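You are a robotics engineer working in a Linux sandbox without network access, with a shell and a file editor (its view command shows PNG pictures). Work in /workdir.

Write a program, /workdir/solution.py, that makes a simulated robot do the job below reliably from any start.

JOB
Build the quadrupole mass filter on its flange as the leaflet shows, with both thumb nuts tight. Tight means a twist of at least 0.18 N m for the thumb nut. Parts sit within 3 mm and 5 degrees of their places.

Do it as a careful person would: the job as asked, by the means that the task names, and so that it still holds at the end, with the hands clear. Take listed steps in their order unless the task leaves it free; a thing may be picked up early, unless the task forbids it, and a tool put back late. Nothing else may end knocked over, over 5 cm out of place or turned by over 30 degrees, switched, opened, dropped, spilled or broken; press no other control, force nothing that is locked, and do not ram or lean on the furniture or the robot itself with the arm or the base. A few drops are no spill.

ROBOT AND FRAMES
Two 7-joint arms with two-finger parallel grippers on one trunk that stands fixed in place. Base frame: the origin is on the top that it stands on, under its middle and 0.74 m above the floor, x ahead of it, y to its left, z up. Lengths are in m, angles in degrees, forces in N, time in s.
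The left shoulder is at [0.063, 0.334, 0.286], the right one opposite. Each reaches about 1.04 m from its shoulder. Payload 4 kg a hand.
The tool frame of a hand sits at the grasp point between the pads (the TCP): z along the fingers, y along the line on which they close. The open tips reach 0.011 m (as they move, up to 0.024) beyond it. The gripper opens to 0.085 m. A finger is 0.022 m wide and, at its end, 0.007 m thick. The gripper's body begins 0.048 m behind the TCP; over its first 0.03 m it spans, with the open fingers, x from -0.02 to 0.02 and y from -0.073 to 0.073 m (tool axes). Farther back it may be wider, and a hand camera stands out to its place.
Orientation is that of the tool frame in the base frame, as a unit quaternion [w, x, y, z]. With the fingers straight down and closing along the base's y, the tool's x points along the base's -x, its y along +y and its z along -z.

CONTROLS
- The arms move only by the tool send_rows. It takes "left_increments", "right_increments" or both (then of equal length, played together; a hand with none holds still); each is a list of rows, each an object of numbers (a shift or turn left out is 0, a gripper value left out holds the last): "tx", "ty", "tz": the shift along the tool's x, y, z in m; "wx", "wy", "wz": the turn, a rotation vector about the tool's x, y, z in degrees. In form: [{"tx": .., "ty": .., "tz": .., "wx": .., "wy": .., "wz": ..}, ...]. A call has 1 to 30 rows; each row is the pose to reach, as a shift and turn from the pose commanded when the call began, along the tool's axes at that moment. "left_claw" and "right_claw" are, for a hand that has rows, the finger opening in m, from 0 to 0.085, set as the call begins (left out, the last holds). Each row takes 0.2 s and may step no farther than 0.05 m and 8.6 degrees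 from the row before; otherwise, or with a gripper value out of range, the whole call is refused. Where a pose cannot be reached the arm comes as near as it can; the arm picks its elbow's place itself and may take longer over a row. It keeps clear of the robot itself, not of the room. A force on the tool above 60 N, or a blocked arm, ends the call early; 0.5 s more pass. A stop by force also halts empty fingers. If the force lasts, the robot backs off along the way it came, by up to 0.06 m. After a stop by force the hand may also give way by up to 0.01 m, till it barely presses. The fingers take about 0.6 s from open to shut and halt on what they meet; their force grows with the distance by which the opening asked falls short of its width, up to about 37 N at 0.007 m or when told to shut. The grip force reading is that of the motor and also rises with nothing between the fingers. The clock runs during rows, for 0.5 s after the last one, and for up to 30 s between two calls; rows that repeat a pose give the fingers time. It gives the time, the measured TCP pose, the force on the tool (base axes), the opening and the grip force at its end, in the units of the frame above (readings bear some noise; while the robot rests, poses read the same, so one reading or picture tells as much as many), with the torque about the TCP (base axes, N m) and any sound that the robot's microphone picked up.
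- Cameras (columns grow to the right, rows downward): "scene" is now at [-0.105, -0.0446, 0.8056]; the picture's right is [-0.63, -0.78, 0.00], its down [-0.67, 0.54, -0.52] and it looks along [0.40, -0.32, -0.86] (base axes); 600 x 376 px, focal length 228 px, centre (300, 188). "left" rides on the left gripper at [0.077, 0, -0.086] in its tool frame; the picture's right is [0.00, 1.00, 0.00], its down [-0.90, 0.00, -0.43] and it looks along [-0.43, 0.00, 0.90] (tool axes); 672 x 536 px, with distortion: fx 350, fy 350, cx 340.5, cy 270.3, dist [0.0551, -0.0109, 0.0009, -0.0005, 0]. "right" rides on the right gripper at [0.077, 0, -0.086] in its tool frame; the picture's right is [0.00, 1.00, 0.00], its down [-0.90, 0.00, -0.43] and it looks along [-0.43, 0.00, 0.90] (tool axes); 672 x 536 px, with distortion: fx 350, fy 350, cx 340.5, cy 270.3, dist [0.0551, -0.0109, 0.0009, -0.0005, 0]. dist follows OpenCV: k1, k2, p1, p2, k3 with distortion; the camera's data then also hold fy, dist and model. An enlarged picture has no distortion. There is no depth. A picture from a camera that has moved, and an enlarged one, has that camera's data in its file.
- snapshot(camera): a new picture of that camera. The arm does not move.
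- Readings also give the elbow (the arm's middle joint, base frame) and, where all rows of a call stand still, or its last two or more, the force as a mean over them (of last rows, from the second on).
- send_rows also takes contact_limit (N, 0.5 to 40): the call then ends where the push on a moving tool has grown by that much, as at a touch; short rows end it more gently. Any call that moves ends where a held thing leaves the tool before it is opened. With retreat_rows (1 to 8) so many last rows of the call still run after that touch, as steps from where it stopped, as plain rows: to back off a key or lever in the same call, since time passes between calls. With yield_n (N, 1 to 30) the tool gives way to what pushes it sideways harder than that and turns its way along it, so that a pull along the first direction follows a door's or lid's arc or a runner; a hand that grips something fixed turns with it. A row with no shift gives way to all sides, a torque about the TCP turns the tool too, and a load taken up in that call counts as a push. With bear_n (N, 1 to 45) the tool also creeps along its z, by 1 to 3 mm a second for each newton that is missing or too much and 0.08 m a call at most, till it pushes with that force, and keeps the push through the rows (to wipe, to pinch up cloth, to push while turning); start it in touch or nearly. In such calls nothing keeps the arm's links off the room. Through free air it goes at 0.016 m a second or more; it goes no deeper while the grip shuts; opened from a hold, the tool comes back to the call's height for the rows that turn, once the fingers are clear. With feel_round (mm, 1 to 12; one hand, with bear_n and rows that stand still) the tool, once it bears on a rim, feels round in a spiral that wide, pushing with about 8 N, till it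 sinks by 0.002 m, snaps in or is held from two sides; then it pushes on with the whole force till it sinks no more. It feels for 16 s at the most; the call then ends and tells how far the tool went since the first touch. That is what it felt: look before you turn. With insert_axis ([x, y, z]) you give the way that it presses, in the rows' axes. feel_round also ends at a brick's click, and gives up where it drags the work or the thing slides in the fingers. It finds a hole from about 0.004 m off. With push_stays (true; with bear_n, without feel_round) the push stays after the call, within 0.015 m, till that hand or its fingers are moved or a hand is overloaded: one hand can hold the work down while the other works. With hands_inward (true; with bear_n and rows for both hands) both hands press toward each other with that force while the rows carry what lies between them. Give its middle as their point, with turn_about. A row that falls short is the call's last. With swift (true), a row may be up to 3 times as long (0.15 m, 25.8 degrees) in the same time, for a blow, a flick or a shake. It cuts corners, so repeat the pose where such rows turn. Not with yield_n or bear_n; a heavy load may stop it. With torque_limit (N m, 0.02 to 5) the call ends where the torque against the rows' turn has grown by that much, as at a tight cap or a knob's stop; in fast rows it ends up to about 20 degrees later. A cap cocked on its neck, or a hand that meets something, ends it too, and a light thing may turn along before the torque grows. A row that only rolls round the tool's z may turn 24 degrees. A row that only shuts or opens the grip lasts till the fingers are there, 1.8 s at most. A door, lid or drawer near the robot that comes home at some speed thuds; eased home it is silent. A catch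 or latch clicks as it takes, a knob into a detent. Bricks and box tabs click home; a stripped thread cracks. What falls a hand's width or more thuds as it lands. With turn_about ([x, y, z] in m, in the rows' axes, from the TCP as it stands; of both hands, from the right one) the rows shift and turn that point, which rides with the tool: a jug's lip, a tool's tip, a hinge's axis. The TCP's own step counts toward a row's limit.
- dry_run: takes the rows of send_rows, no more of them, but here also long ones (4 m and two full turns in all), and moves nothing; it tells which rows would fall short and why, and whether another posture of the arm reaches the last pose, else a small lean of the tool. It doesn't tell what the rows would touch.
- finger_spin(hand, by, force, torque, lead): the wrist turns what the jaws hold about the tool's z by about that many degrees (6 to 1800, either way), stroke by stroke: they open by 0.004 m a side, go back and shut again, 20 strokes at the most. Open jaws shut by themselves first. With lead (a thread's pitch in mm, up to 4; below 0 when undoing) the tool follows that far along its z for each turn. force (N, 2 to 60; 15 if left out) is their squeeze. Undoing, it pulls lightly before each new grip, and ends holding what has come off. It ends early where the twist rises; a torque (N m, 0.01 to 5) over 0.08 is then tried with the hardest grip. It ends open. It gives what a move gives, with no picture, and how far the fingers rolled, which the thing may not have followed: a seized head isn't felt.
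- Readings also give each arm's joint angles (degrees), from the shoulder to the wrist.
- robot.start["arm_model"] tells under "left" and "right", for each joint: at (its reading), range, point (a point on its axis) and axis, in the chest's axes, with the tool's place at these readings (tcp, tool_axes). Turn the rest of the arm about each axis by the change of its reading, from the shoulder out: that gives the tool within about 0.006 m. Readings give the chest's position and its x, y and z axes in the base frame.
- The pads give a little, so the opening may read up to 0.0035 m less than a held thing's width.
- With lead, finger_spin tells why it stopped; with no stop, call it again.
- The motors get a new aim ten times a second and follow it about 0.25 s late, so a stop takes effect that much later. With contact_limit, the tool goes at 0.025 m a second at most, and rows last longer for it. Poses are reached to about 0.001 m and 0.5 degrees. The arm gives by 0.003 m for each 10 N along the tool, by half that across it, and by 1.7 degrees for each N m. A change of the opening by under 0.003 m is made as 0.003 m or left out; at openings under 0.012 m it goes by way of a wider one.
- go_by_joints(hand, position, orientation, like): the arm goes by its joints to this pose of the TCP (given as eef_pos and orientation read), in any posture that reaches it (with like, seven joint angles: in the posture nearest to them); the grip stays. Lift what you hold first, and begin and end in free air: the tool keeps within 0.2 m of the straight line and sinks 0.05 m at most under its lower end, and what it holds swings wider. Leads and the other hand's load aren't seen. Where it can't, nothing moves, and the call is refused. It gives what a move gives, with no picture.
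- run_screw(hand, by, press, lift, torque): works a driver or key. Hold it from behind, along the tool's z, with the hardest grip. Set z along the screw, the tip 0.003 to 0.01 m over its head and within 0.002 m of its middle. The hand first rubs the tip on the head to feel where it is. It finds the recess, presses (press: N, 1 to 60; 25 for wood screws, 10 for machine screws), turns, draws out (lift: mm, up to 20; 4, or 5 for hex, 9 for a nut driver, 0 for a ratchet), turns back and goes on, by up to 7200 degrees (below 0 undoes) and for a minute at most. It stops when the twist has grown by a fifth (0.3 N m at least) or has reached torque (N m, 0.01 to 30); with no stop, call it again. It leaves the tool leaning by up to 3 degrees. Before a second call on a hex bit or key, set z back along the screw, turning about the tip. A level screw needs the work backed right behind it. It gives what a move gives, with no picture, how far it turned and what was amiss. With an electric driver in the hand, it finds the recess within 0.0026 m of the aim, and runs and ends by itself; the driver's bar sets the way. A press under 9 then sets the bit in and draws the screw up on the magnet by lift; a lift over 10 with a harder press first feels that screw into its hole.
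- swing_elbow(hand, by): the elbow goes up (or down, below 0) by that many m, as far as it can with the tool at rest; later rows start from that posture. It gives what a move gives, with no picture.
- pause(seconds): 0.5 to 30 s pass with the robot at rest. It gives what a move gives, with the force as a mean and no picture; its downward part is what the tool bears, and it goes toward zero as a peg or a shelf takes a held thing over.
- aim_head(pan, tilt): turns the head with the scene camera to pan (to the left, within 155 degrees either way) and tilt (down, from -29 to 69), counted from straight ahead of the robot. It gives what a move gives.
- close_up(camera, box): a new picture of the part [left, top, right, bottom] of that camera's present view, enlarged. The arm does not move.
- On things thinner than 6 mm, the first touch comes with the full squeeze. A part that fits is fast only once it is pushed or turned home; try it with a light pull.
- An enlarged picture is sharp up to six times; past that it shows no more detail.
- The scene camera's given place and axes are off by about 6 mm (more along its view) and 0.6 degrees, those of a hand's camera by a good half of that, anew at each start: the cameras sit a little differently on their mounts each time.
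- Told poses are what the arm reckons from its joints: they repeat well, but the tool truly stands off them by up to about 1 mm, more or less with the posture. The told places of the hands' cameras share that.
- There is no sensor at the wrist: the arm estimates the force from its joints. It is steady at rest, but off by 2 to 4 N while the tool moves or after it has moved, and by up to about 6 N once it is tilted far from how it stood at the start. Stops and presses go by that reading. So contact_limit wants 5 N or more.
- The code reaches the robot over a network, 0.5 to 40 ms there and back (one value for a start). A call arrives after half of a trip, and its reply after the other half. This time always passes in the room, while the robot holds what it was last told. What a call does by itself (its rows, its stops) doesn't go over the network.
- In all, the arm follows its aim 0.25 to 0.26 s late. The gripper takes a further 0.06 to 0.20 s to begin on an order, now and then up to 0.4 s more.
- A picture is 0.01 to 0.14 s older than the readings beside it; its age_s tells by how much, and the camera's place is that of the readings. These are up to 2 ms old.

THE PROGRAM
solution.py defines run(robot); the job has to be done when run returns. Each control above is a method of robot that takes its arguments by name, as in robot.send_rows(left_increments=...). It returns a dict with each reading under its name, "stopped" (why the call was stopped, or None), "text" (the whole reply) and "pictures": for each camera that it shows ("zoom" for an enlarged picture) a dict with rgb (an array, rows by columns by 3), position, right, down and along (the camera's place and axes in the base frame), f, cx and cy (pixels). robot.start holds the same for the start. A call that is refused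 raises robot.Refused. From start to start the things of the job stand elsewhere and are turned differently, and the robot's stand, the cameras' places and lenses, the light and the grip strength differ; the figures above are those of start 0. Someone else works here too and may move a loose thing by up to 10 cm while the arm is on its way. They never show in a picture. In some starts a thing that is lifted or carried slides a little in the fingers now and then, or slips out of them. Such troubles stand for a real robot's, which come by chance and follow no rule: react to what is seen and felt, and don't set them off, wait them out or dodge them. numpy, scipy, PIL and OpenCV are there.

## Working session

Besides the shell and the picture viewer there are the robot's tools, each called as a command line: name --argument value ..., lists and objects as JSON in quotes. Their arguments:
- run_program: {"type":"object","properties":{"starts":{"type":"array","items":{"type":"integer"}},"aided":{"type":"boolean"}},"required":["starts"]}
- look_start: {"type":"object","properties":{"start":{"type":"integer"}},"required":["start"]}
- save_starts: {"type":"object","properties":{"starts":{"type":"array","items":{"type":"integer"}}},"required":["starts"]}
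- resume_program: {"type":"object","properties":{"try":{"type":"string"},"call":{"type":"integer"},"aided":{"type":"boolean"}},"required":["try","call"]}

Start 0 reads:
time: 0.0
left_eef_pos: [0.5422, -0.0374, 0.2866]
left_orientation: [0.001, -0.001, 1.0, 0.0]
left_ft_force: [0.0, 0.0, 0.0]
left_wrist_torque: [0.0, 0.0, 0.0]
left_gripper_width: 0.0852
left_gripper_force: 0.2
left_joint angles: [33.2, 44.5, -11.2, 44.5, 7.9, 91.5, 138.9]
left_elbow: [0.3092, 0.174, 0.5869]
right_eef_pos: [0.4491, -0.4445, 0.2629]
right_orientation: [0.0, -0.001, 1.0, 0.0]
right_ft_force: [0.0, 0.0, 0.0]
right_wrist_torque: [0.0, 0.0, 0.0]
right_gripper_width: 0.0852
right_gripper_force: 0.1
right_joint angles: [15.8, 18.3, 43.4, 97.5, -13.3, 69.5, -149.1]
right_elbow: [0.1929, -0.3001, 0.684]
chest position: [0.0001, -0.0001, 0.2858]
chest axes: [[1.0, 0.0004, 0.0], [-0.0004, 1.0, 0.0], [0.0, 0.0, 1.0]]
head pan, tilt: [-39.0, 59.0]
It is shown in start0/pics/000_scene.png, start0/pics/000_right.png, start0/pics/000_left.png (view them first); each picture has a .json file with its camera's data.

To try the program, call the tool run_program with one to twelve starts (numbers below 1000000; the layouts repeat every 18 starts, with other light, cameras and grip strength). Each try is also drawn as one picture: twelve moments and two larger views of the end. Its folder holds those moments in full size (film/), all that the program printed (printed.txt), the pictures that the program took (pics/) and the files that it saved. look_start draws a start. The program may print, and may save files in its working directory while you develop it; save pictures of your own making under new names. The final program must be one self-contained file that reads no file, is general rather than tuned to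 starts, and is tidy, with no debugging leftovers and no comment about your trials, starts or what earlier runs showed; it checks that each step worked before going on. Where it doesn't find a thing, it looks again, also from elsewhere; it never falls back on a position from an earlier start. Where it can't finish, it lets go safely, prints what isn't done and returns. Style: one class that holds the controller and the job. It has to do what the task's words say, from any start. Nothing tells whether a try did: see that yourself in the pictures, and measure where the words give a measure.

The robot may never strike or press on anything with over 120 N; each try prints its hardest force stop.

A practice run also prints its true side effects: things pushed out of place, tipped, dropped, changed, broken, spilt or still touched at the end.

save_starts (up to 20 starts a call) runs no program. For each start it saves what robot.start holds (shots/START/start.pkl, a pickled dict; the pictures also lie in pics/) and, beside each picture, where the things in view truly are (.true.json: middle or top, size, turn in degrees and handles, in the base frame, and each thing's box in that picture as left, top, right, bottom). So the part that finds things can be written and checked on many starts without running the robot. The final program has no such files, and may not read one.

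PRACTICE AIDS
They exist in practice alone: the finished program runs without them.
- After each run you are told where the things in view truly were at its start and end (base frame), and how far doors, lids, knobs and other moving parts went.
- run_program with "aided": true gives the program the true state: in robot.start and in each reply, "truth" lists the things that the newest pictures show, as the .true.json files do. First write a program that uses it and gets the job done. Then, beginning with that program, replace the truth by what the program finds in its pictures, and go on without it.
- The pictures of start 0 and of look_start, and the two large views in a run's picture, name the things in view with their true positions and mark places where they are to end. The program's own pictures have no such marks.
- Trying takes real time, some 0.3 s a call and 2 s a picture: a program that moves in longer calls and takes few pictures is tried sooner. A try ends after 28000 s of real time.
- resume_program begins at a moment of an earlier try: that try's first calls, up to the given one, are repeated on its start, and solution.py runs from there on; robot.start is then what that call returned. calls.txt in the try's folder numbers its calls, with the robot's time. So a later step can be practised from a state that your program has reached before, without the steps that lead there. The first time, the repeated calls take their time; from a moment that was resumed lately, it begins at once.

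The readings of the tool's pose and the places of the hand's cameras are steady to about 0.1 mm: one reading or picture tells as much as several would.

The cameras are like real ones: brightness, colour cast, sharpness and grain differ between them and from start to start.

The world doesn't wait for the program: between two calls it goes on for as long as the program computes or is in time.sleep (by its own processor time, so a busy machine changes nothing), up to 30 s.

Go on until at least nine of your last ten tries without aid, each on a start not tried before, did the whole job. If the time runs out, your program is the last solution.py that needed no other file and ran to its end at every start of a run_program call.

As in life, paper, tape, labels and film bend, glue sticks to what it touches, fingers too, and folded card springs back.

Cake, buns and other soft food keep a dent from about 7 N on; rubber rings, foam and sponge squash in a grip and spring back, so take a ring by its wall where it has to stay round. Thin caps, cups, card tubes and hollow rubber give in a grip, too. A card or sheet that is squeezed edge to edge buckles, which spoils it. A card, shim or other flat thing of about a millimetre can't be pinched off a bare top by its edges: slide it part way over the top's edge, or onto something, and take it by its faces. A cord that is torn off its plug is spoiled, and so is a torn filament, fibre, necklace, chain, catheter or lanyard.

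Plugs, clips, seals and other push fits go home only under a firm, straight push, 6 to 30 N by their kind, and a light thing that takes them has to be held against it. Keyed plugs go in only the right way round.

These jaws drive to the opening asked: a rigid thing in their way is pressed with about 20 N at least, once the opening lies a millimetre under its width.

```bash
cd /workdir; ls -laR . | head -50; cat start0/pics/*.json; nproc; free -g; python3 -V; pip list 2>/dev/null
```

```text
.:
total 16
drwxr-xr-x  4 agent agent 4096 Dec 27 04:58 .
drwxr-xr-x 22 root  root  4096 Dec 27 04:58 ..
drwxr-xr-x  2 agent agent 4096 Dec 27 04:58 pics
drwxr-xr-x  3 agent agent 4096 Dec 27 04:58 start0

./pics:
total 8
drwxr-xr-x 2 agent agent 4096 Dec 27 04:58 .
drwxr-xr-x 4 agent agent 4096 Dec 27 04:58 ..

./start0:
total 12
drwxr-xr-x 3 agent agent 4096 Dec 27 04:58 .
drwxr-xr-x 4 agent agent 4096 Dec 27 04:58 ..
drwxr-xr-x 2 agent agent 4096 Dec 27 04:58 pics

./start0/pics:
total 1304
drwxr-xr-x 2 agent agent   4096 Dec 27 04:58 .
drwxr-xr-x 3 agent agent   4096 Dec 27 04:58 ..
-rw-r--r-- 1 agent agent    273 Jan  1  1970 000_left.json
-rw-r--r-- 1 agent agent 434952 Jan  1  1970 000_left.png
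-rw-r--r-- 1 agent agent    274 Jan  1  1970 000_right.json
-rw-r--r-- 1 agent agent 500520 Jan  1  1970 000_right.png
-rw-r--r-- 1 agent agent    199 Jan  1  1970 000_scene.json
-rw-r--r-- 1 agent agent 370880 Jan  1  1970 000_scene.png
{"position": [0.4648, -0.037, 0.373], "right": [-0.0007, 1.0, 0.0003], "down": [0.9023, 0.0006, 0.4311], "along": [0.4311, 0.0006, -0.9023], "f": 350.0, "cx": 340.5, "cy": 270.3, "fy": 350.0, "dist": [0.0551, -0.0109, 0.0009, -0.0005, 0], "model": "radial", "age_s": 0.048}{"position": [0.3725, -0.4449, 0.3497], "right": [-0.0012, 1.0, 0.0006], "down": [0.9028, 0.0008, 0.4301], "along": [0.4301, 0.001, -0.9028], "f": 350.0, "cx": 340.5, "cy": 270.3, "fy": 350.0, "dist": [0.0551, -0.0109, 0.0009, -0.0005, 0], "model": "radial", "age_s": 0.028}{"position": [-0.105, -0.0446, 0.8056], "right": [-0.6292, -0.7772, 0.0], "down": [-0.666, 0.5392, -0.5155], "along": [0.4007, -0.3244, -0.8569], "f": 227.5, "cx": 300.0, "cy": 188.0, "age_s": 0.022}2
               total        used        free      shared  buff/cache   available
Mem:               3           0           3           0           0           3
Swap:              0           0           0
Python 3.13.15
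```

View /workdir/start0/pics/000_scene.png

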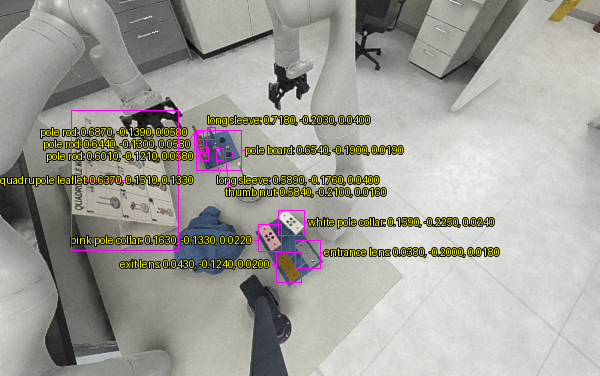

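View /workdir/start0/pics/000_right.png

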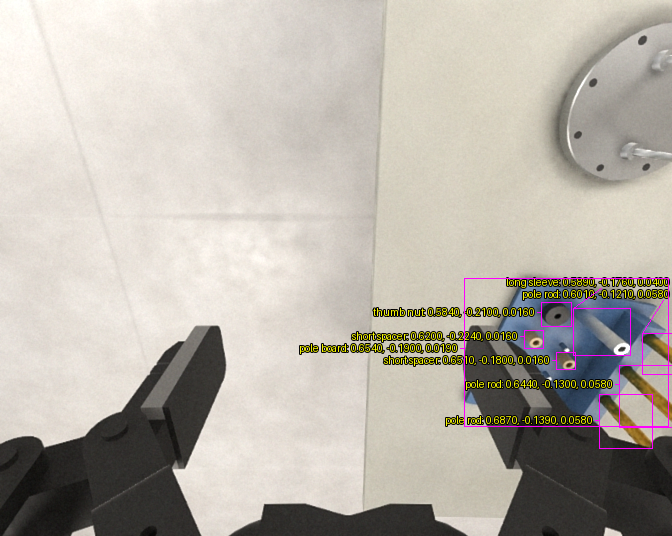

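View /workdir/start0/pics/000_left.png

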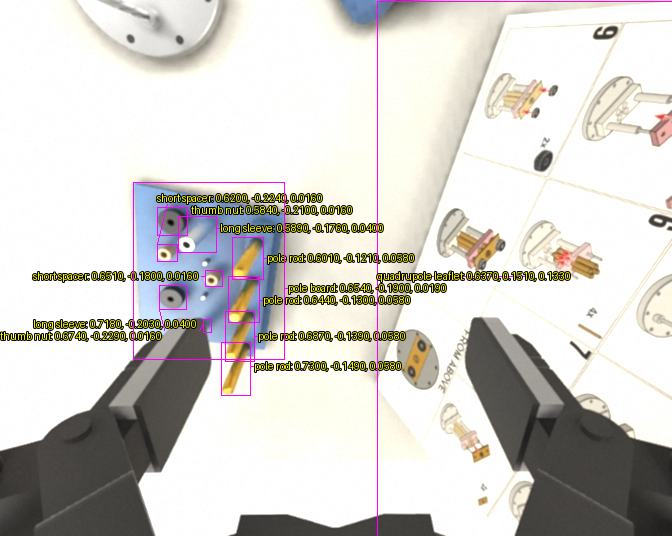

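save_starts --starts '[0,1,2,3,4,5,6,7,8,9,10,11,12,13,14,15,16,17]'

```text
shots/0: start.pkl, pics/000_scene.true.json, pics/000_right.true.json, pics/000_left.true.json
shots/1: start.pkl, pics/000_scene.true.json, pics/000_right.true.json, pics/000_left.true.json
shots/2: start.pkl, pics/000_scene.true.json, pics/000_right.true.json, pics/000_left.true.json
shots/3: start.pkl, pics/000_scene.true.json, pics/000_right.true.json, pics/000_left.true.json
shots/4: start.pkl, pics/000_scene.true.json, pics/000_right.true.json, pics/000_left.true.json
shots/5: start.pkl, pics/000_scene.true.json, pics/000_right.true.json, pics/000_left.true.json
shots/6: start.pkl, pics/000_scene.true.json, pics/000_right.true.json, pics/000_left.true.json
shots/7: start.pkl, pics/000_scene.true.json, pics/000_right.true.json, pics/000_left.true.json
shots/8: start.pkl, pics/000_scene.true.json, pics/000_right.true.json, pics/000_left.true.json
shots/9: start.pkl, pics/000_scene.true.json, pics/000_right.true.json, pics/000_left.true.json
shots/10: start.pkl, pics/000_scene.true.json, pics/000_right.true.json, pics/000_left.true.json
shots/11: start.pkl, pics/000_scene.true.json, pics/000_right.true.json, pics/000_left.true.json
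shots/12: start.pkl, pics/000_scene.true.json, pics/000_right.true.json, pics/000_left.true.json
shots/13: start.pkl, pics/000_scene.true.json, pics/000_right.true.json, pics/000_left.true.json
shots/14: start.pkl, pics/000_scene.true.json, pics/000_right.true.json, pics/000_left.true.json
shots/15: start.pkl, pics/000_scene.true.json, pics/000_right.true.json, pics/000_left.true.json
shots/16: start.pkl, pics/000_scene.true.json, pics/000_right.true.json, pics/000_left.true.json
shots/17: start.pkl, pics/000_scene.true.json, pics/000_right.true.json, pics/000_left.true.json
```

```bash
cd /workdir; ls -R shots | head -40; ls pics | head; python3 -c "
import numpy, scipy, cv2, PIL
print(numpy.__version__, scipy.__version__, cv2.__version__, PIL.__version__)"; python3 -c "import matplotlib"; python3 -c "import sklearn"; python3 -c "import torch"; which gcc g++
```

```text
shots:
0
1
10
11
12
13
14
15
16
17
2
3
4
5
6
7
8
9

shots/0:
pics
start.pkl

shots/0/pics:
000_left.json
000_left.png
000_left.true.json
000_right.json
000_right.png
000_right.true.json
000_scene.json
000_scene.png
000_scene.true.json

shots/1:
pics
start.pkl

shots/1/pics:
2.3.5 1.16.1 4.12.0 12.3.0Traceback (most recent call last):
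  File "<string>", line 1, in <module>
    import matplotlib
ModuleNotFoundError: No module named 'matplotlib'
Traceback (most recent call last):
  File "<string>", line 1, in <module>
    import sklearn
ModuleNotFoundError: No module named 'sklearn'
Traceback (most recent call last):
  File "<string>", line 1, in <module>
    import torch
ModuleNotFoundError: No module named 'torch'
which: no gcc in (/usr/local/sbin:/usr/local/bin:/usr/sbin:/usr/bin:/sbin:/bin)
which: no g++ in (/usr/local/sbin:/usr/local/bin:/usr/sbin:/usr/bin:/sbin:/bin)
```

```bash
cd /workdir; cat shots/0/pics/*.true.json | head -c 9000; echo; python3 -c "
import pickle
d=pickle.load(open('shots/0/start.pkl','rb'))
for k,v in d.items():
    if k=='pictures':
        for c,p in v.items(): print(c,{a:(b if a!='rgb' else b.shape) for a,b in p.items()})
    else: print(k,':',v)
"
```

```text
{"time_s": 0.0, "things": [{"name": "entrance lens", "centre": [0.038, -0.2, 0.018], "size": [0.092, 0.04, 0.003], "yaw": -4.0, "tilt": 0, "foot_top_z": [0.016, 0.019]}, {"name": "white pole collar", "centre": [0.159, -0.225, 0.024], "size": [0.092, 0.04, 0.016], "yaw": -173.0, "tilt": 0, "foot_top_z": [0.016, 0.032]}, {"name": "pink pole collar", "centre": [0.163, -0.133, 0.022], "size": [0.092, 0.04, 0.012], "yaw": -4.0, "tilt": 0, "foot_top_z": [0.016, 0.028]}, {"name": "exit lens", "centre": [0.043, -0.124, 0.02], "size": [0.092, 0.04, 0.007], "yaw": -4.0, "tilt": 0, "foot_top_z": [0.016, 0.023]}, {"name": "pole rod", "centre": [0.601, -0.121, 0.058], "size": [0.012, 0.012, 0.1], "yaw": -12.0, "tilt": 0, "foot_top_z": [0.008, 0.108], "box": [232, 237, 263, 279]}, {"name": "pole rod", "centre": [0.644, -0.13, 0.058], "size": [0.012, 0.012, 0.1], "yaw": -12.0, "tilt": 0, "foot_top_z": [0.008, 0.108], "box": [228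, 276, 259, 322]}, {"name": "pole rod", "centre": [0.687, -0.139, 0.058], "size": [0.012, 0.012, 0.1], "yaw": -12.0, "tilt": 0, "foot_top_z": [0.008, 0.108], "box": [225, 311, 254, 361]}, {"name": "pole rod", "centre": [0.73, -0.149, 0.058], "size": [0.012, 0.012, 0.1], "yaw": -12.0, "tilt": 0, "foot_top_z": [0.008, 0.108], "box": [221, 342, 250, 395]}, {"name": "long sleeve", "centre": [0.589, -0.176, 0.04], "size": [0.014, 0.013, 0.064], "yaw": -12.0, "tilt": 0, "foot_top_z": [0.008, 0.072], "box": [178, 216, 216, 252]}, {"name": "short spacer", "centre": [0.651, -0.18, 0.016], "size": [0.014, 0.013, 0.015], "yaw": 15.0, "tilt": 0, "foot_top_z": [0.008, 0.023], "box": [205, 270, 222, 286]}, {"name": "long sleeve", "centre": [0.718, -0.203, 0.04], "size": [0.014, 0.013, 0.064], "yaw": -12.0, "tilt": 0, "foot_top_z": [0.008, 0.072], "box": [203, 319, 211, 332]}, {"name": "short spacer", "centre": [0.62, -0.224, 0.016], "size": [0.014, 0.013, 0.015], "yaw": -159.0, "tilt": 0, "foot_top_z": [0.008, 0.023], "box": [157, 244, 177, 261]}, {"name": "thumb nut", "centre": [0.584, -0.21, 0.016], "size": [0.025, 0.024, 0.015], "yaw": 80.0, "tilt": 0, "foot_top_z": [0.008, 0.023], "box": [157, 207, 187, 235]}, {"name": "thumb nut", "centre": [0.674, -0.229, 0.016], "size": [0.025, 0.024, 0.015], "yaw": -6.0, "tilt": 0, "foot_top_z": [0.008, 0.023], "box": [159, 285, 186, 309]}, {"name": "quadrupole leaflet", "centre": [0.637, 0.151, 0.133], "size": [0.42, 0.193, 0.265], "yaw": -13.0, "tilt": 0, "foot_top_z": [0.0, 0.265], "box": [377, 1, 689, 550]}, {"name": "pole board", "centre": [0.654, -0.19, 0.019], "size": [0.184, 0.152, 0.038], "yaw": -12.0, "tilt": 0, "foot_top_z": [0.0, 0.038], "box": [133, 182, 284, 359]}]}{"time_s": 0.0, "things": [{"name": "entrance lens", "centre": [0.038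, -0.2, 0.018], "size": [0.092, 0.04, 0.003], "yaw": -4.0, "tilt": 0, "foot_top_z": [0.016, 0.019]}, {"name": "white pole collar", "centre": [0.159, -0.225, 0.024], "size": [0.092, 0.04, 0.016], "yaw": -173.0, "tilt": 0, "foot_top_z": [0.016, 0.032]}, {"name": "pink pole collar", "centre": [0.163, -0.133, 0.022], "size": [0.092, 0.04, 0.012], "yaw": -4.0, "tilt": 0, "foot_top_z": [0.016, 0.028]}, {"name": "exit lens", "centre": [0.043, -0.124, 0.02], "size": [0.092, 0.04, 0.007], "yaw": -4.0, "tilt": 0, "foot_top_z": [0.016, 0.023]}, {"name": "pole rod", "centre": [0.601, -0.121, 0.058], "size": [0.012, 0.012, 0.1], "yaw": -12.0, "tilt": 0, "foot_top_z": [0.008, 0.108], "box": [642, 333, 684, 374]}, {"name": "pole rod", "centre": [0.644, -0.13, 0.058], "size": [0.012, 0.012, 0.1], "yaw": -12.0, "tilt": 0, "foot_top_z": [0.008, 0.108], "box": [619, 365, 685, 427]}, {"name": "pole rod", "centre": [0.687, -0.139, 0.058], "size": [0.012, 0.012, 0.1], "yaw": -12.0, "tilt": 0, "foot_top_z": [0.008, 0.108], "box": [599, 394, 652, 448]}, {"name": "pole rod", "centre": [0.73, -0.149, 0.058], "size": [0.012, 0.012, 0.1], "yaw": -12.0, "tilt": 0, "foot_top_z": [0.008, 0.108]}, {"name": "long sleeve", "centre": [0.589, -0.176, 0.04], "size": [0.014, 0.013, 0.064], "yaw": -12.0, "tilt": 0, "foot_top_z": [0.008, 0.072], "box": [573, 308, 630, 355]}, {"name": "short spacer", "centre": [0.651, -0.18, 0.016], "size": [0.014, 0.013, 0.015], "yaw": 15.0, "tilt": 0, "foot_top_z": [0.008, 0.023], "box": [556, 352, 575, 369]}, {"name": "long sleeve", "centre": [0.718, -0.203, 0.04], "size": [0.014, 0.013, 0.064], "yaw": -12.0, "tilt": 0, "foot_top_z": [0.008, 0.072]}, {"name": "short spacer", "centre": [0.62, -0.224, 0.016], "size": [0.014, 0.013, 0.015], "yaw": -159.0, "tilt": 0, "foot_top_z":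 [0.008, 0.023], "box": [524, 330, 543, 348]}, {"name": "thumb nut", "centre": [0.584, -0.21, 0.016], "size": [0.025, 0.024, 0.015], "yaw": 80.0, "tilt": 0, "foot_top_z": [0.008, 0.023], "box": [541, 302, 571, 326]}, {"name": "thumb nut", "centre": [0.674, -0.229, 0.016], "size": [0.025, 0.024, 0.015], "yaw": -6.0, "tilt": 0, "foot_top_z": [0.008, 0.023]}, {"name": "quadrupole leaflet", "centre": [0.637, 0.151, 0.133], "size": [0.42, 0.193, 0.265], "yaw": -13.0, "tilt": 0, "foot_top_z": [0.0, 0.265]}, {"name": "pole board", "centre": [0.654, -0.19, 0.019], "size": [0.184, 0.152, 0.038], "yaw": -12.0, "tilt": 0, "foot_top_z": [0.0, 0.038], "box": [464, 278, 668, 426]}]}{"time_s": 0.0, "things": [{"name": "entrance lens", "centre": [0.038, -0.2, 0.018], "size": [0.092, 0.04, 0.003], "yaw": -4.0, "tilt": 0, "foot_top_z": [0.016, 0.019], "box": [295, 240, 320, 268]}, {"name": "white pole collar", "centre": [0.159, -0.225, 0.024], "size": [0.092, 0.04, 0.016], "yaw": -173.0, "tilt": 0, "foot_top_z": [0.016, 0.032], "box": [278, 210, 304, 235]}, {"name": "pink pole collar", "centre": [0.163, -0.133, 0.022], "size": [0.092, 0.04, 0.012], "yaw": -4.0, "tilt": 0, "foot_top_z": [0.016, 0.028], "box": [258, 224, 281, 251]}, {"name": "exit lens", "centre": [0.043, -0.124, 0.02], "size": [0.092, 0.04, 0.007], "yaw": -4.0, "tilt": 0, "foot_top_z": [0.016, 0.023], "box": [276, 252, 301, 282]}, {"name": "pole rod", "centre": [0.601, -0.121, 0.058], "size": [0.012, 0.012, 0.1], "yaw": -12.0, "tilt": 0, "foot_top_z": [0.008, 0.108], "box": [200, 147, 208, 160]}, {"name": "pole rod", "centre": [0.644, -0.13, 0.058], "size": [0.012, 0.012, 0.1], "yaw": -12.0, "tilt": 0, "foot_top_z": [0.008, 0.108], "box": [197, 139, 206, 152]}, {"name": "pole rod", "centre": [0.687, -0.139, 0.058], "size":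 [0.012, 0.012, 0.1], "yaw": -12.0, "tilt": 0, "foot_top_z": [0.008, 0.108], "box": [194, 132, 203, 145]}, {"name": "pole rod", "centre": [0.73, -0.149, 0.058], "size": [0.012, 0.012, 0.1], "yaw": -12.0, "tilt": 0, "foot_top_z": [0.008, 0.108]}, {"name": "long sleeve", "centre": [0.589, -0.176, 0.04], "size": [0.014, 0.013, 0.064], "yaw": -12.0, "tilt": 0, "foot_top_z": [0.008, 0.072], "box": [216, 148, 223, 160]}, {"name": "short spacer", "centre": [0.651, -0.18, 0.016], "size": [0.014, 0.013, 0.015], "yaw": 15.0, "tilt": 0, "foot_top_z": [0.008, 0.023]}, {"name": "long sleeve", "centre": [0.718, -0.203, 0.04], "size": [0.014, 0.013, 0.064], "yaw": -12.0, "tilt": 0, "foot_top_z": [0.008, 0.072], "box": [207, 127, 215, 139]}, {"name": "short spacer", "centre": [0.62, -0.224, 0.016], "size": [0.014, 0.013, 0.015], "yaw": -159.0, "tilt": 0, "foot_top_z": [0.008, 0.023]}, {"name": "thumb nut", "centre": [0.584, -0.21, 0.016], "size": [0.025, 0.024, 0.015], "yaw": 80.0, "tilt": 0, "foot_top_z": [0.008, 0.023], "box": [225, 151, 232, 157]}, {"name": "thumb nut", "centre": [0.674, -0.229, 0.016], "size": [0.025, 0.024, 0.015], "yaw": -6.0, "tilt": 0, "foot_top_z": [0.008, 0.023]}, {"name": "quadrupole leaflet", "centre": [0.637, 0.151, 0.133], "size": [0.42, 0.193, 0.265], "yaw": -13.0, "tilt": 0, "foot_top_z": [0.0, 0.265], "box": [71, 110, 178, 250]}, {"name": "pole board", "centre": [0.654, -0.19, 0.019], "size": [0.184, 0.152, 0.038], "yaw": -12.0, "tilt": 0, "foot_top_z": [0.0, 0.038], "box": [196, 130, 241, 170]}]}
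stopped : None
text : time: 0.0
left_eef_pos: [0.5422, -0.0374, 0.2866]
left_orientation: [0.001, -0.001, 1.0, 0.0]
left_ft_force: [0.0, 0.0, 0.0]
left_wrist_torque: [0.0, 0.0, 0.0]
left_gripper_width: 0.0852
left_gripper_force: 0.2
left_joint angles: [33.2, 44.5, -11.2, 44.5, 7.9, 91.5, 138.9]
left_elbow: [0.3092, 0.174, 0.5869]
right_eef_pos: [0.4491, -0.4445, 0.2629]
right_orientation: [0.0, -0.001, 1.0, 0.0]
right_ft_force: [0.0, 0.0, 0.0]
right_wrist_torque: [0.0, 0.0, 0.0]
right_gripper_width: 0.0852
right_gripper_force: 0.1
right_joint angles: [15.8, 18.3, 43.4, 97.5, -13.3, 69.5, -149.1]
right_elbow: [0.1929, -0.3001, 0.684]
chest position: [0.0001, -0.0001, 0.2858]
chest axes: [[1.0, 0.0004, 0.0], [-0.0004, 1.0, 0.0], [0.0, 0.0, 1.0]]
head pan, tilt: [-39.0, 59.0]
time : 0.0
left_eef_pos : [0.5422, -0.0374, 0.2866]
left_orientation : [0.001, -0.001, 1.0, 0.0]
left_ft_force : [0.0, 0.0, 0.0]
left_wrist_torque : [0.0, 0.0, 0.0]
left_gripper_width : 0.0852
left_gripper_force : 0.2
left_joint angles : [33.2, 44.5, -11.2, 44.5, 7.9, 91.5, 138.9]
left_elbow : [0.3092, 0.174, 0.5869]
right_eef_pos : [0.4491, -0.4445, 0.2629]
right_orientation : [0.0, -0.001, 1.0, 0.0]
right_ft_force : [0.0, 0.0, 0.0]
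right_wrist_torque : [0.0, 0.0, 0.0]
right_gripper_width : 0.0852
right_gripper_force : 0.1
right_joint angles : [15.8, 18.3, 43.4, 97.5, -13.3, 69.5, -149.1]
right_elbow : [0.1929, -0.3001, 0.684]
chest position : [0.0001, -0.0001, 0.2858]
chest axes : [[1.0, 0.0004, 0.0], [-0.0004, 1.0, 0.0], [0.0, 0.0, 1.0]]
head pan, tilt : [-39.0, 59.0]
scene {'position': array([-0.105 , -0.0446,  0.8056]), 'right': array([-0.6292, -0.7772,  0.    ]), 'down': array([-0.666 ,  0.5392, -0.5155]), 'along': array([ 0.4007, -0.3244, -0.8569]), 'f': 227.5, 'cx': 300.0, 'cy': 188.0, 'age_s': 0.022, 'rgb': (376, 600, 3)}
right {'position': array([ 0.3725, -0.4449,  0.3497]), 'right': array([-1.2e-03,  1.0e+00,  6.0e-04]), 'down': array([9.028e-01, 8.000e-04, 4.301e-01]), 'along': array([ 0.4301,  0.001 , -0.9028]), 'f': 350.0, 'cx': 340.5, 'cy': 270.3, 'fy': 350.0, 'dist': array([ 0.0551, -0.0109,  0.0009, -0.0005,  0.    ]), 'model': 'radial', 'age_s': 0.028, 'rgb': (536, 672, 3)}
left {'position': array([ 0.4648, -0.037 ,  0.373 ]), 'right': array([-7.e-04,  1.e+00,  3.e-04]), 'down': array([9.023e-01, 6.000e-04, 4.311e-01]), 'along': array([ 4.311e-01,  6.000e-04, -9.023e-01]), 'f': 350.0, 'cx': 340.5, 'cy': 270.3, 'fy': 350.0, 'dist': array([ 0.0551, -0.0109,  0.0009, -0.0005,  0.    ]), 'model': 'radial', 'age_s': 0.048, 'rgb': (536, 672, 3)}
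arm_model : {'left': {'at': [33.19, 44.51, -11.21, 44.49, 7.88, 91.49, 138.94], 'range': [[-175.0, 175.0], [-126.0, 126.0], [-175.0, 175.0], [2.0, 145.0], [-175.0, 175.0], [-117.0, 117.0], [-175.0, 175.0]], 'point': [[0.06, 0.33, -0.1283], [0.0629, 0.3345, 0.0], [0.1898, 0.2591, 0.1501], [0.3091, 0.1736, 0.301], [0.4621, 0.0321, 0.3074], [0.5419, -0.0375, 0.3103], [0.542, -0.0377, 0.1428]], 'axis': [[0.0, 0.0, -1.0], [0.5474, 0.8368, 0.0], [0.5866, -0.3838, 0.7132], [0.653, 0.7449, -0.1363], [0.7541, -0.6562, 0.0268], [0.6564, 0.7544, 0.0007], [0.0011, 0.0, -1.0]], 'slides': [False, False, False, False, False, False, False], 'tcp': [0.5421, -0.0377, 0.0008], 'tool_axes': [[-1.0, -0.0006, -0.0011], [-0.0006, 1.0, 0.0], [0.0011, 0.0, -1.0]]}, 'right': {'at': [15.84, 18.34, 43.41, 97.5, -13.35, 69.47, -149.11], 'range': [[-175.0, 175.0], [-126.0, 126.0], [-175.0, 175.0], [2.0, 145.0], [-175.0, 175.0], [-117.0, 117.0], [-175.0, 175.0]], 'point': [[0.06, -0.33, -0.1283], [0.0615, -0.3352, 0.0], [0.1269, -0.3232, 0.1997], [0.1933, -0.2996, 0.3981], [0.3636, -0.3941, 0.3236], [0.4489, -0.4448, 0.2865], [0.449, -0.4446, 0.119]], 'axis': [[0.0, 0.0, 1.0], [-0.2729, 0.962, 0.0], [-0.3026, -0.0859, -0.9492], [0.4293, 0.8769, -0.2162], [-0.8041, 0.4801, 0.3505], [0.5126, 0.8586, 0.0], [-0.0003, 0.0001, 1.0]], 'slides': [False, False, False, False, False, False, False], 'tcp': [0.4491, -0.4447, -0.023], 'tool_axes': [[-1.0, -0.0008, -0.0003], [-0.0008, 1.0, -0.0001], [0.0003, -0.0001, -1.0]]}}
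```

```bash
cd /workdir; mkdir -p view; python3 -c "
import cv2,numpy as np
ims=[cv2.imread(f'shots/{i}/pics/000_scene.png') for i in range(18)]
for k in range(2):
    s=ims[9*k:9*k+9]
    cv2.imwrite(f'view/scenes{k}.png',np.vstack([np.hstack(s[3*r:3*r+3]) for r in range(3)]))
"
```

```text
(no output)
```

View /workdir/view/scenes0.png

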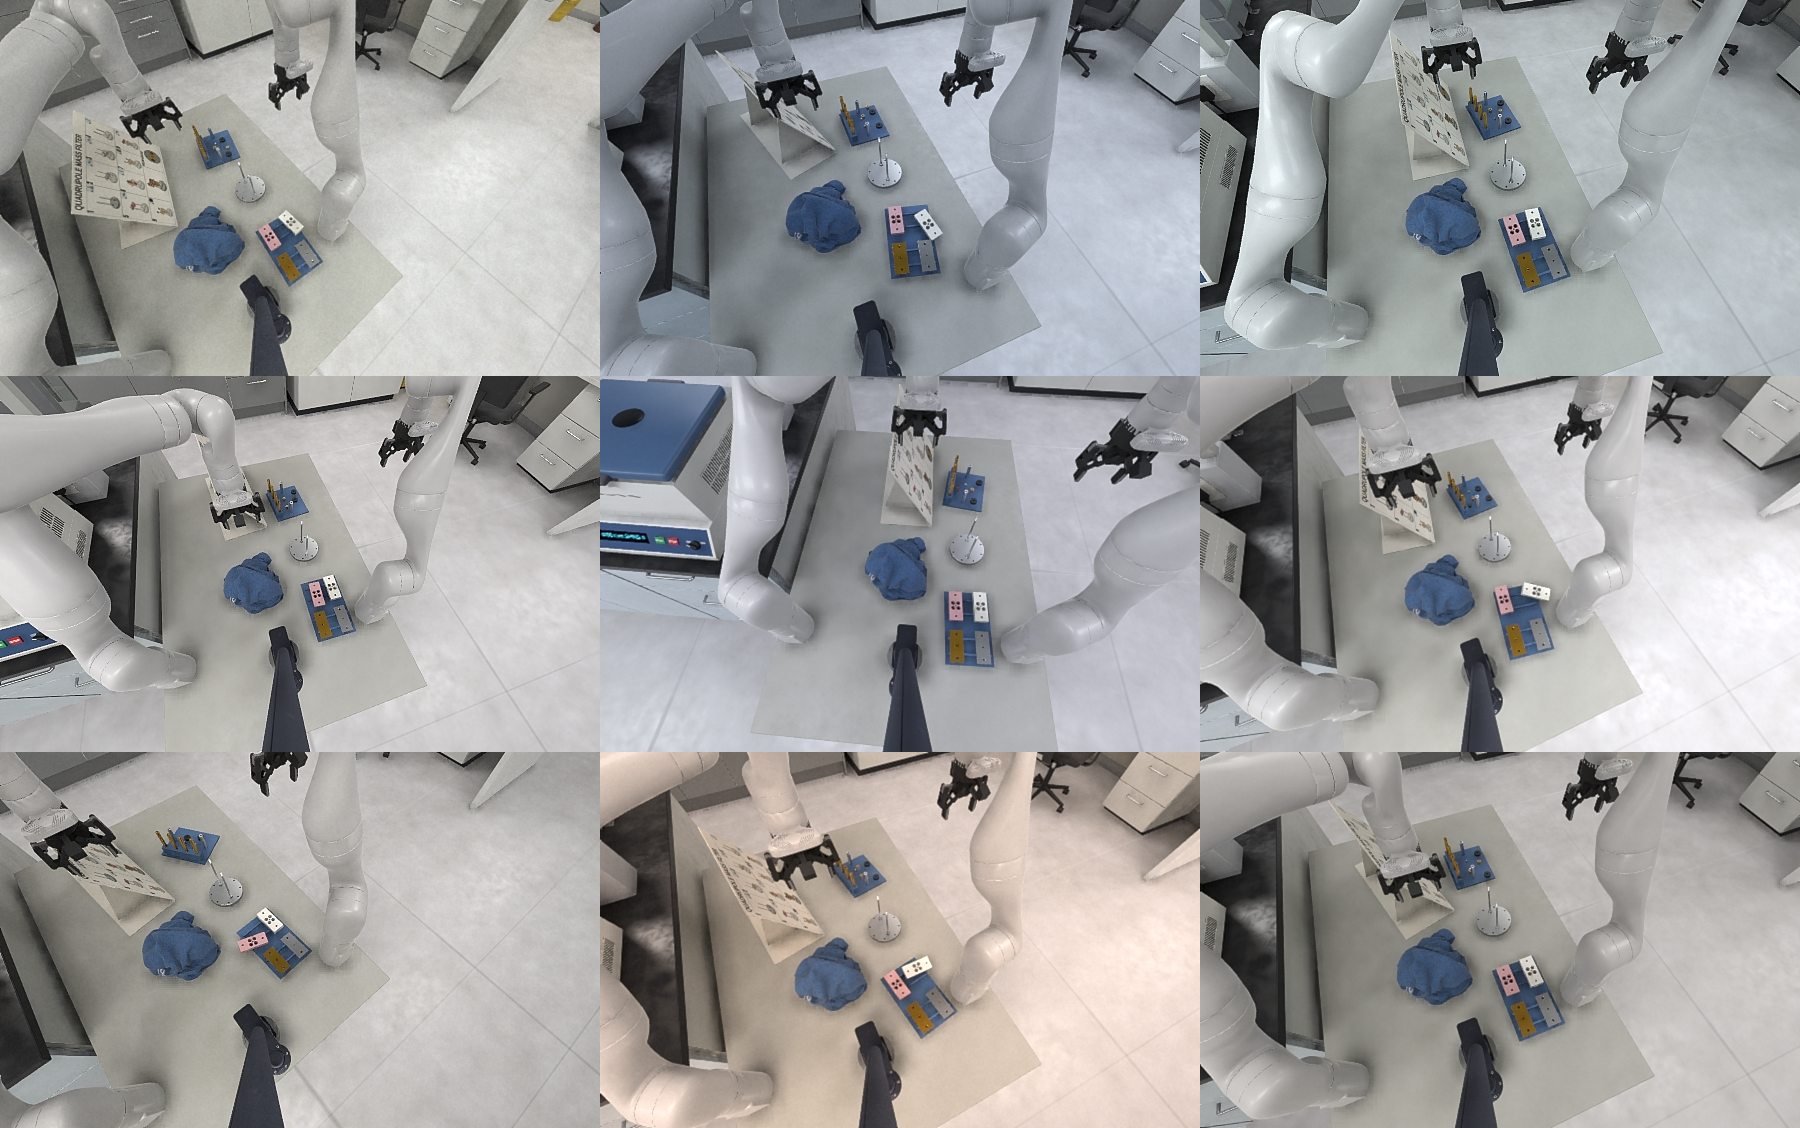

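View /workdir/view/scenes1.png

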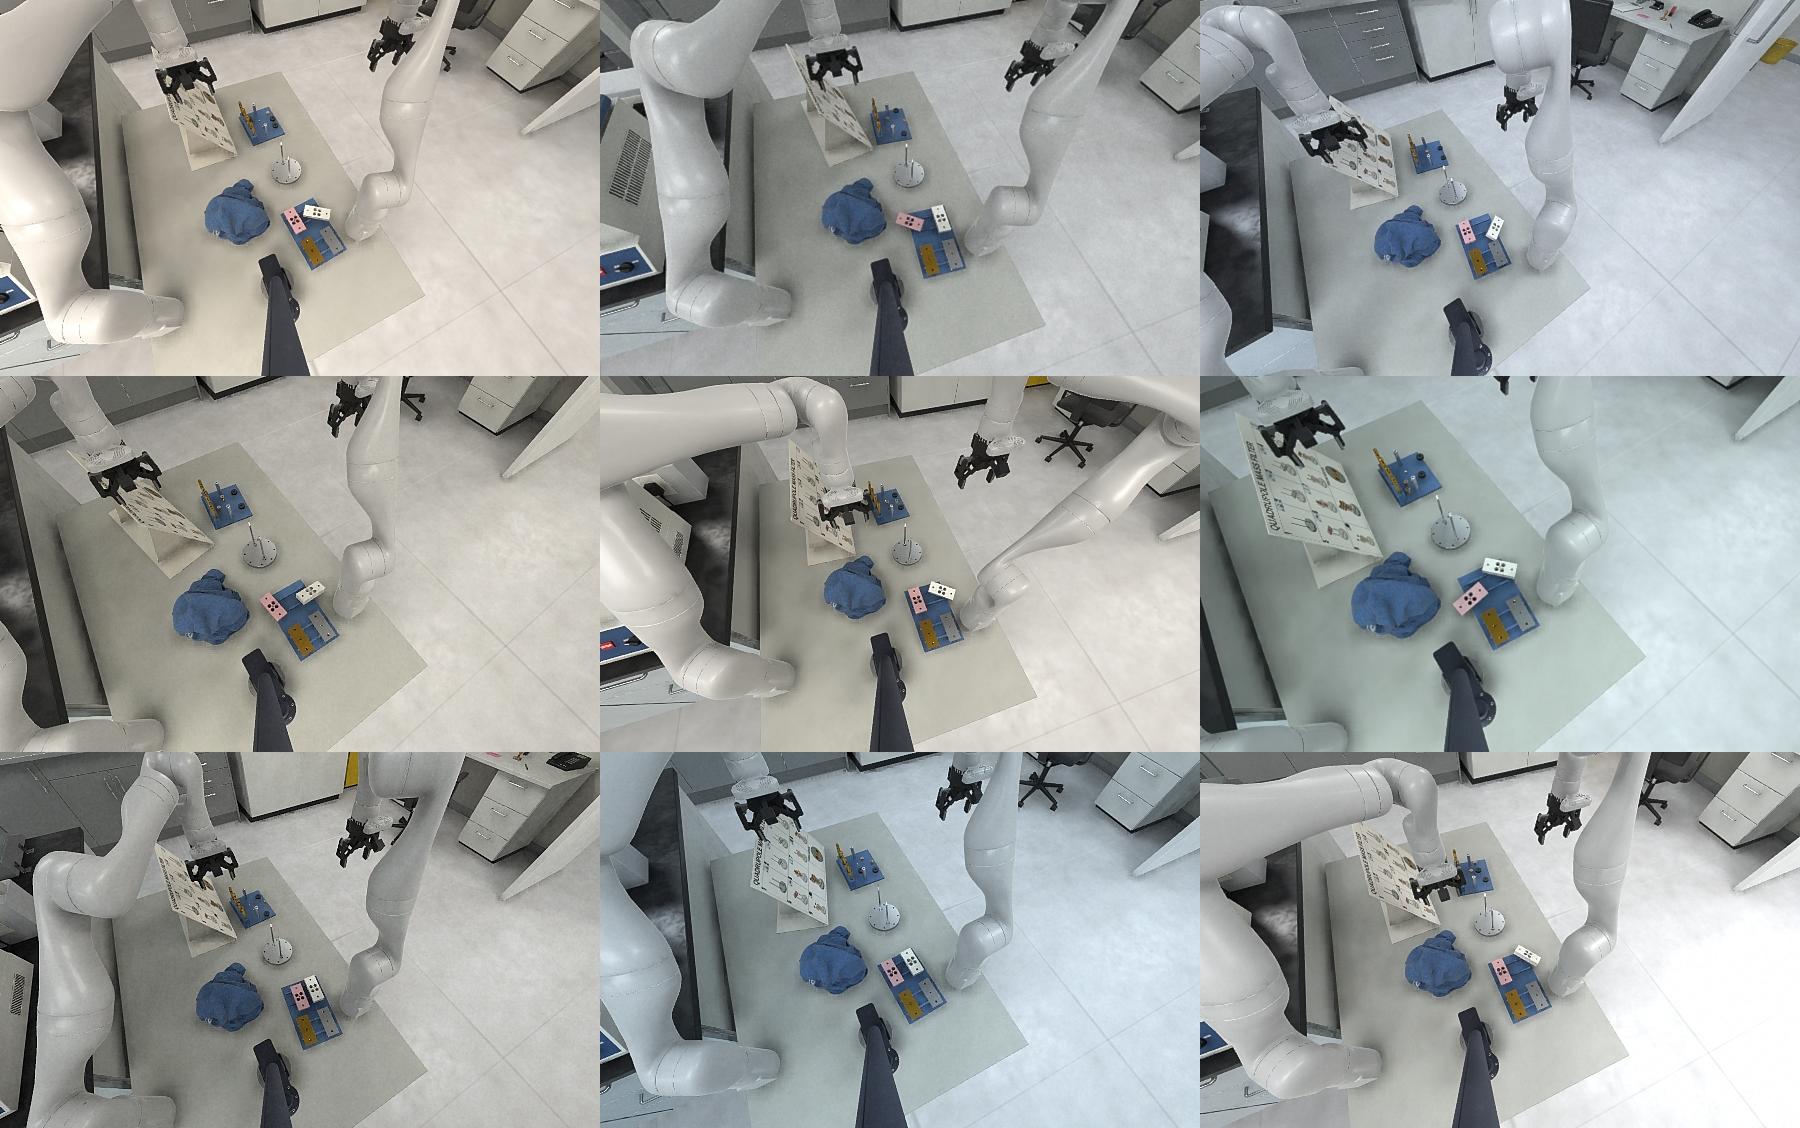

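```bash
cd /workdir; python3 -c "
import json,pickle
for i in range(18):
    t=json.load(open(f'shots/{i}/pics/000_scene.true.json'))['things']
    d=pickle.load(open(f'shots/{i}/start.pkl','rb'))
    print('== start',i,'L',d['left_eef_pos'],'R',d['right_eef_pos'],d['right_orientation'],d['right_joint angles'],d['head pan, tilt'],d['pictures']['scene']['position'],d['pictures']['scene']['f'],d['pictures']['right']['f'], d['chest position'])
    print('   ',' | '.join(f\"{x['name'][:10]} {x['centre'][0]:.3f},{x['centre'][1]:.3f},{x['centre'][2]:.3f} {x['yaw']:.0f}\" for x in t))
"
```

```text
== start 0 L [0.5422, -0.0374, 0.2866] R [0.4491, -0.4445, 0.2629] [0.0, -0.001, 1.0, 0.0] [15.8, 18.3, 43.4, 97.5, -13.3, 69.5, -149.1] [-39.0, 59.0] [-0.105  -0.0446  0.8056] 227.5 350.0 [0.0001, -0.0001, 0.2858]
    entrance l 0.038,-0.200,0.018 -4 | white pole 0.159,-0.225,0.024 -173 | pink pole  0.163,-0.133,0.022 -4 | exit lens 0.043,-0.124,0.020 -4 | pole rod 0.601,-0.121,0.058 -12 | pole rod 0.644,-0.130,0.058 -12 | pole rod 0.687,-0.139,0.058 -12 | pole rod 0.730,-0.149,0.058 -12 | long sleev 0.589,-0.176,0.040 -12 | short spac 0.651,-0.180,0.016 15 | long sleev 0.718,-0.203,0.040 -12 | short spac 0.620,-0.224,0.016 -159 | thumb nut 0.584,-0.210,0.016 80 | thumb nut 0.674,-0.229,0.016 -6 | quadrupole 0.637,0.151,0.133 -13 | pole board 0.654,-0.190,0.019 -12
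== start 1 L [0.5435, 0.0152, 0.3038] R [0.4682, -0.4349, 0.2697] [0.001, 0.0, 1.0, -0.001] [20.1, 21.2, 48.6, 94.1, -16.5, 72.1, -148.3] [-20.5, 57.2] [-0.0916 -0.0256  0.8077] 284.5 350.0 [0.0, -0.0001, 0.2857]Traceback (most recent call last):
  File "<string>", line 7, in <module>
    print('   ',' | '.join(f"{x['name'][:10]} {x['centre'][0]:.3f},{x['centre'][1]:.3f},{x['centre'][2]:.3f} {x['yaw']:.0f}" for x in t))
                ~~~~~~~~~~^^^^^^^^^^^^^^^^^^^^^^^^^^^^^^^^^^^^^^^^^^^^^^^^^^^^^^^^^^^^^^^^^^^^^^^^^^^^^^^^^^^^^^^^^^^^^^^^^^^^^^^^^^^^^^
  File "<string>", line 7, in <genexpr>
    print('   ',' | '.join(f"{x['name'][:10]} {x['centre'][0]:.3f},{x['centre'][1]:.3f},{x['centre'][2]:.3f} {x['yaw']:.0f}" for x in t))
                                                                                                              ~^^^^^^^
KeyError: 'yaw'
```

look_start --start 14

```text
time: 0.0
left_eef_pos: [0.5436, -0.0009, 0.3005]
left_orientation: [0.0, 0.0, 1.0, 0.0]
left_ft_force: [0.0, 0.0, 0.0]
left_wrist_torque: [0.0, 0.0, 0.0]
left_gripper_width: 0.0851
left_gripper_force: 0.0
left_joint angles: [25.5, 42.0, -22.4, 48.7, 14.8, 91.5, 137.8]
left_elbow: [0.3148, 0.215, 0.5999]
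right_eef_pos: [0.4972, -0.5159, 0.2878]
right_orientation: [0.0, 0.0, 1.0, 0.0]
right_ft_force: [0.0, 0.0, 0.0]
right_wrist_torque: [0.0, 0.0, 0.0]
right_gripper_width: 0.0851
right_gripper_force: 0.0
right_joint angles: [4.1, 27.2, 43.6, 81.0, -18.7, 79.2, -140.1]
right_elbow: [0.2561, -0.3231, 0.6581]
chest position: [-0.0003, -0.0001, 0.2858]
chest axes: [[1.0, 0.0, 0.0], [0.0, 1.0, 0.0], [0.0, 0.0, 1.0]]
head pan, tilt: [-35.0, 63.9]
pictures: runs/002_start14/pics/000_scene.png, runs/002_start14/pics/000_right.png, runs/002_start14/pics/000_left.png
```

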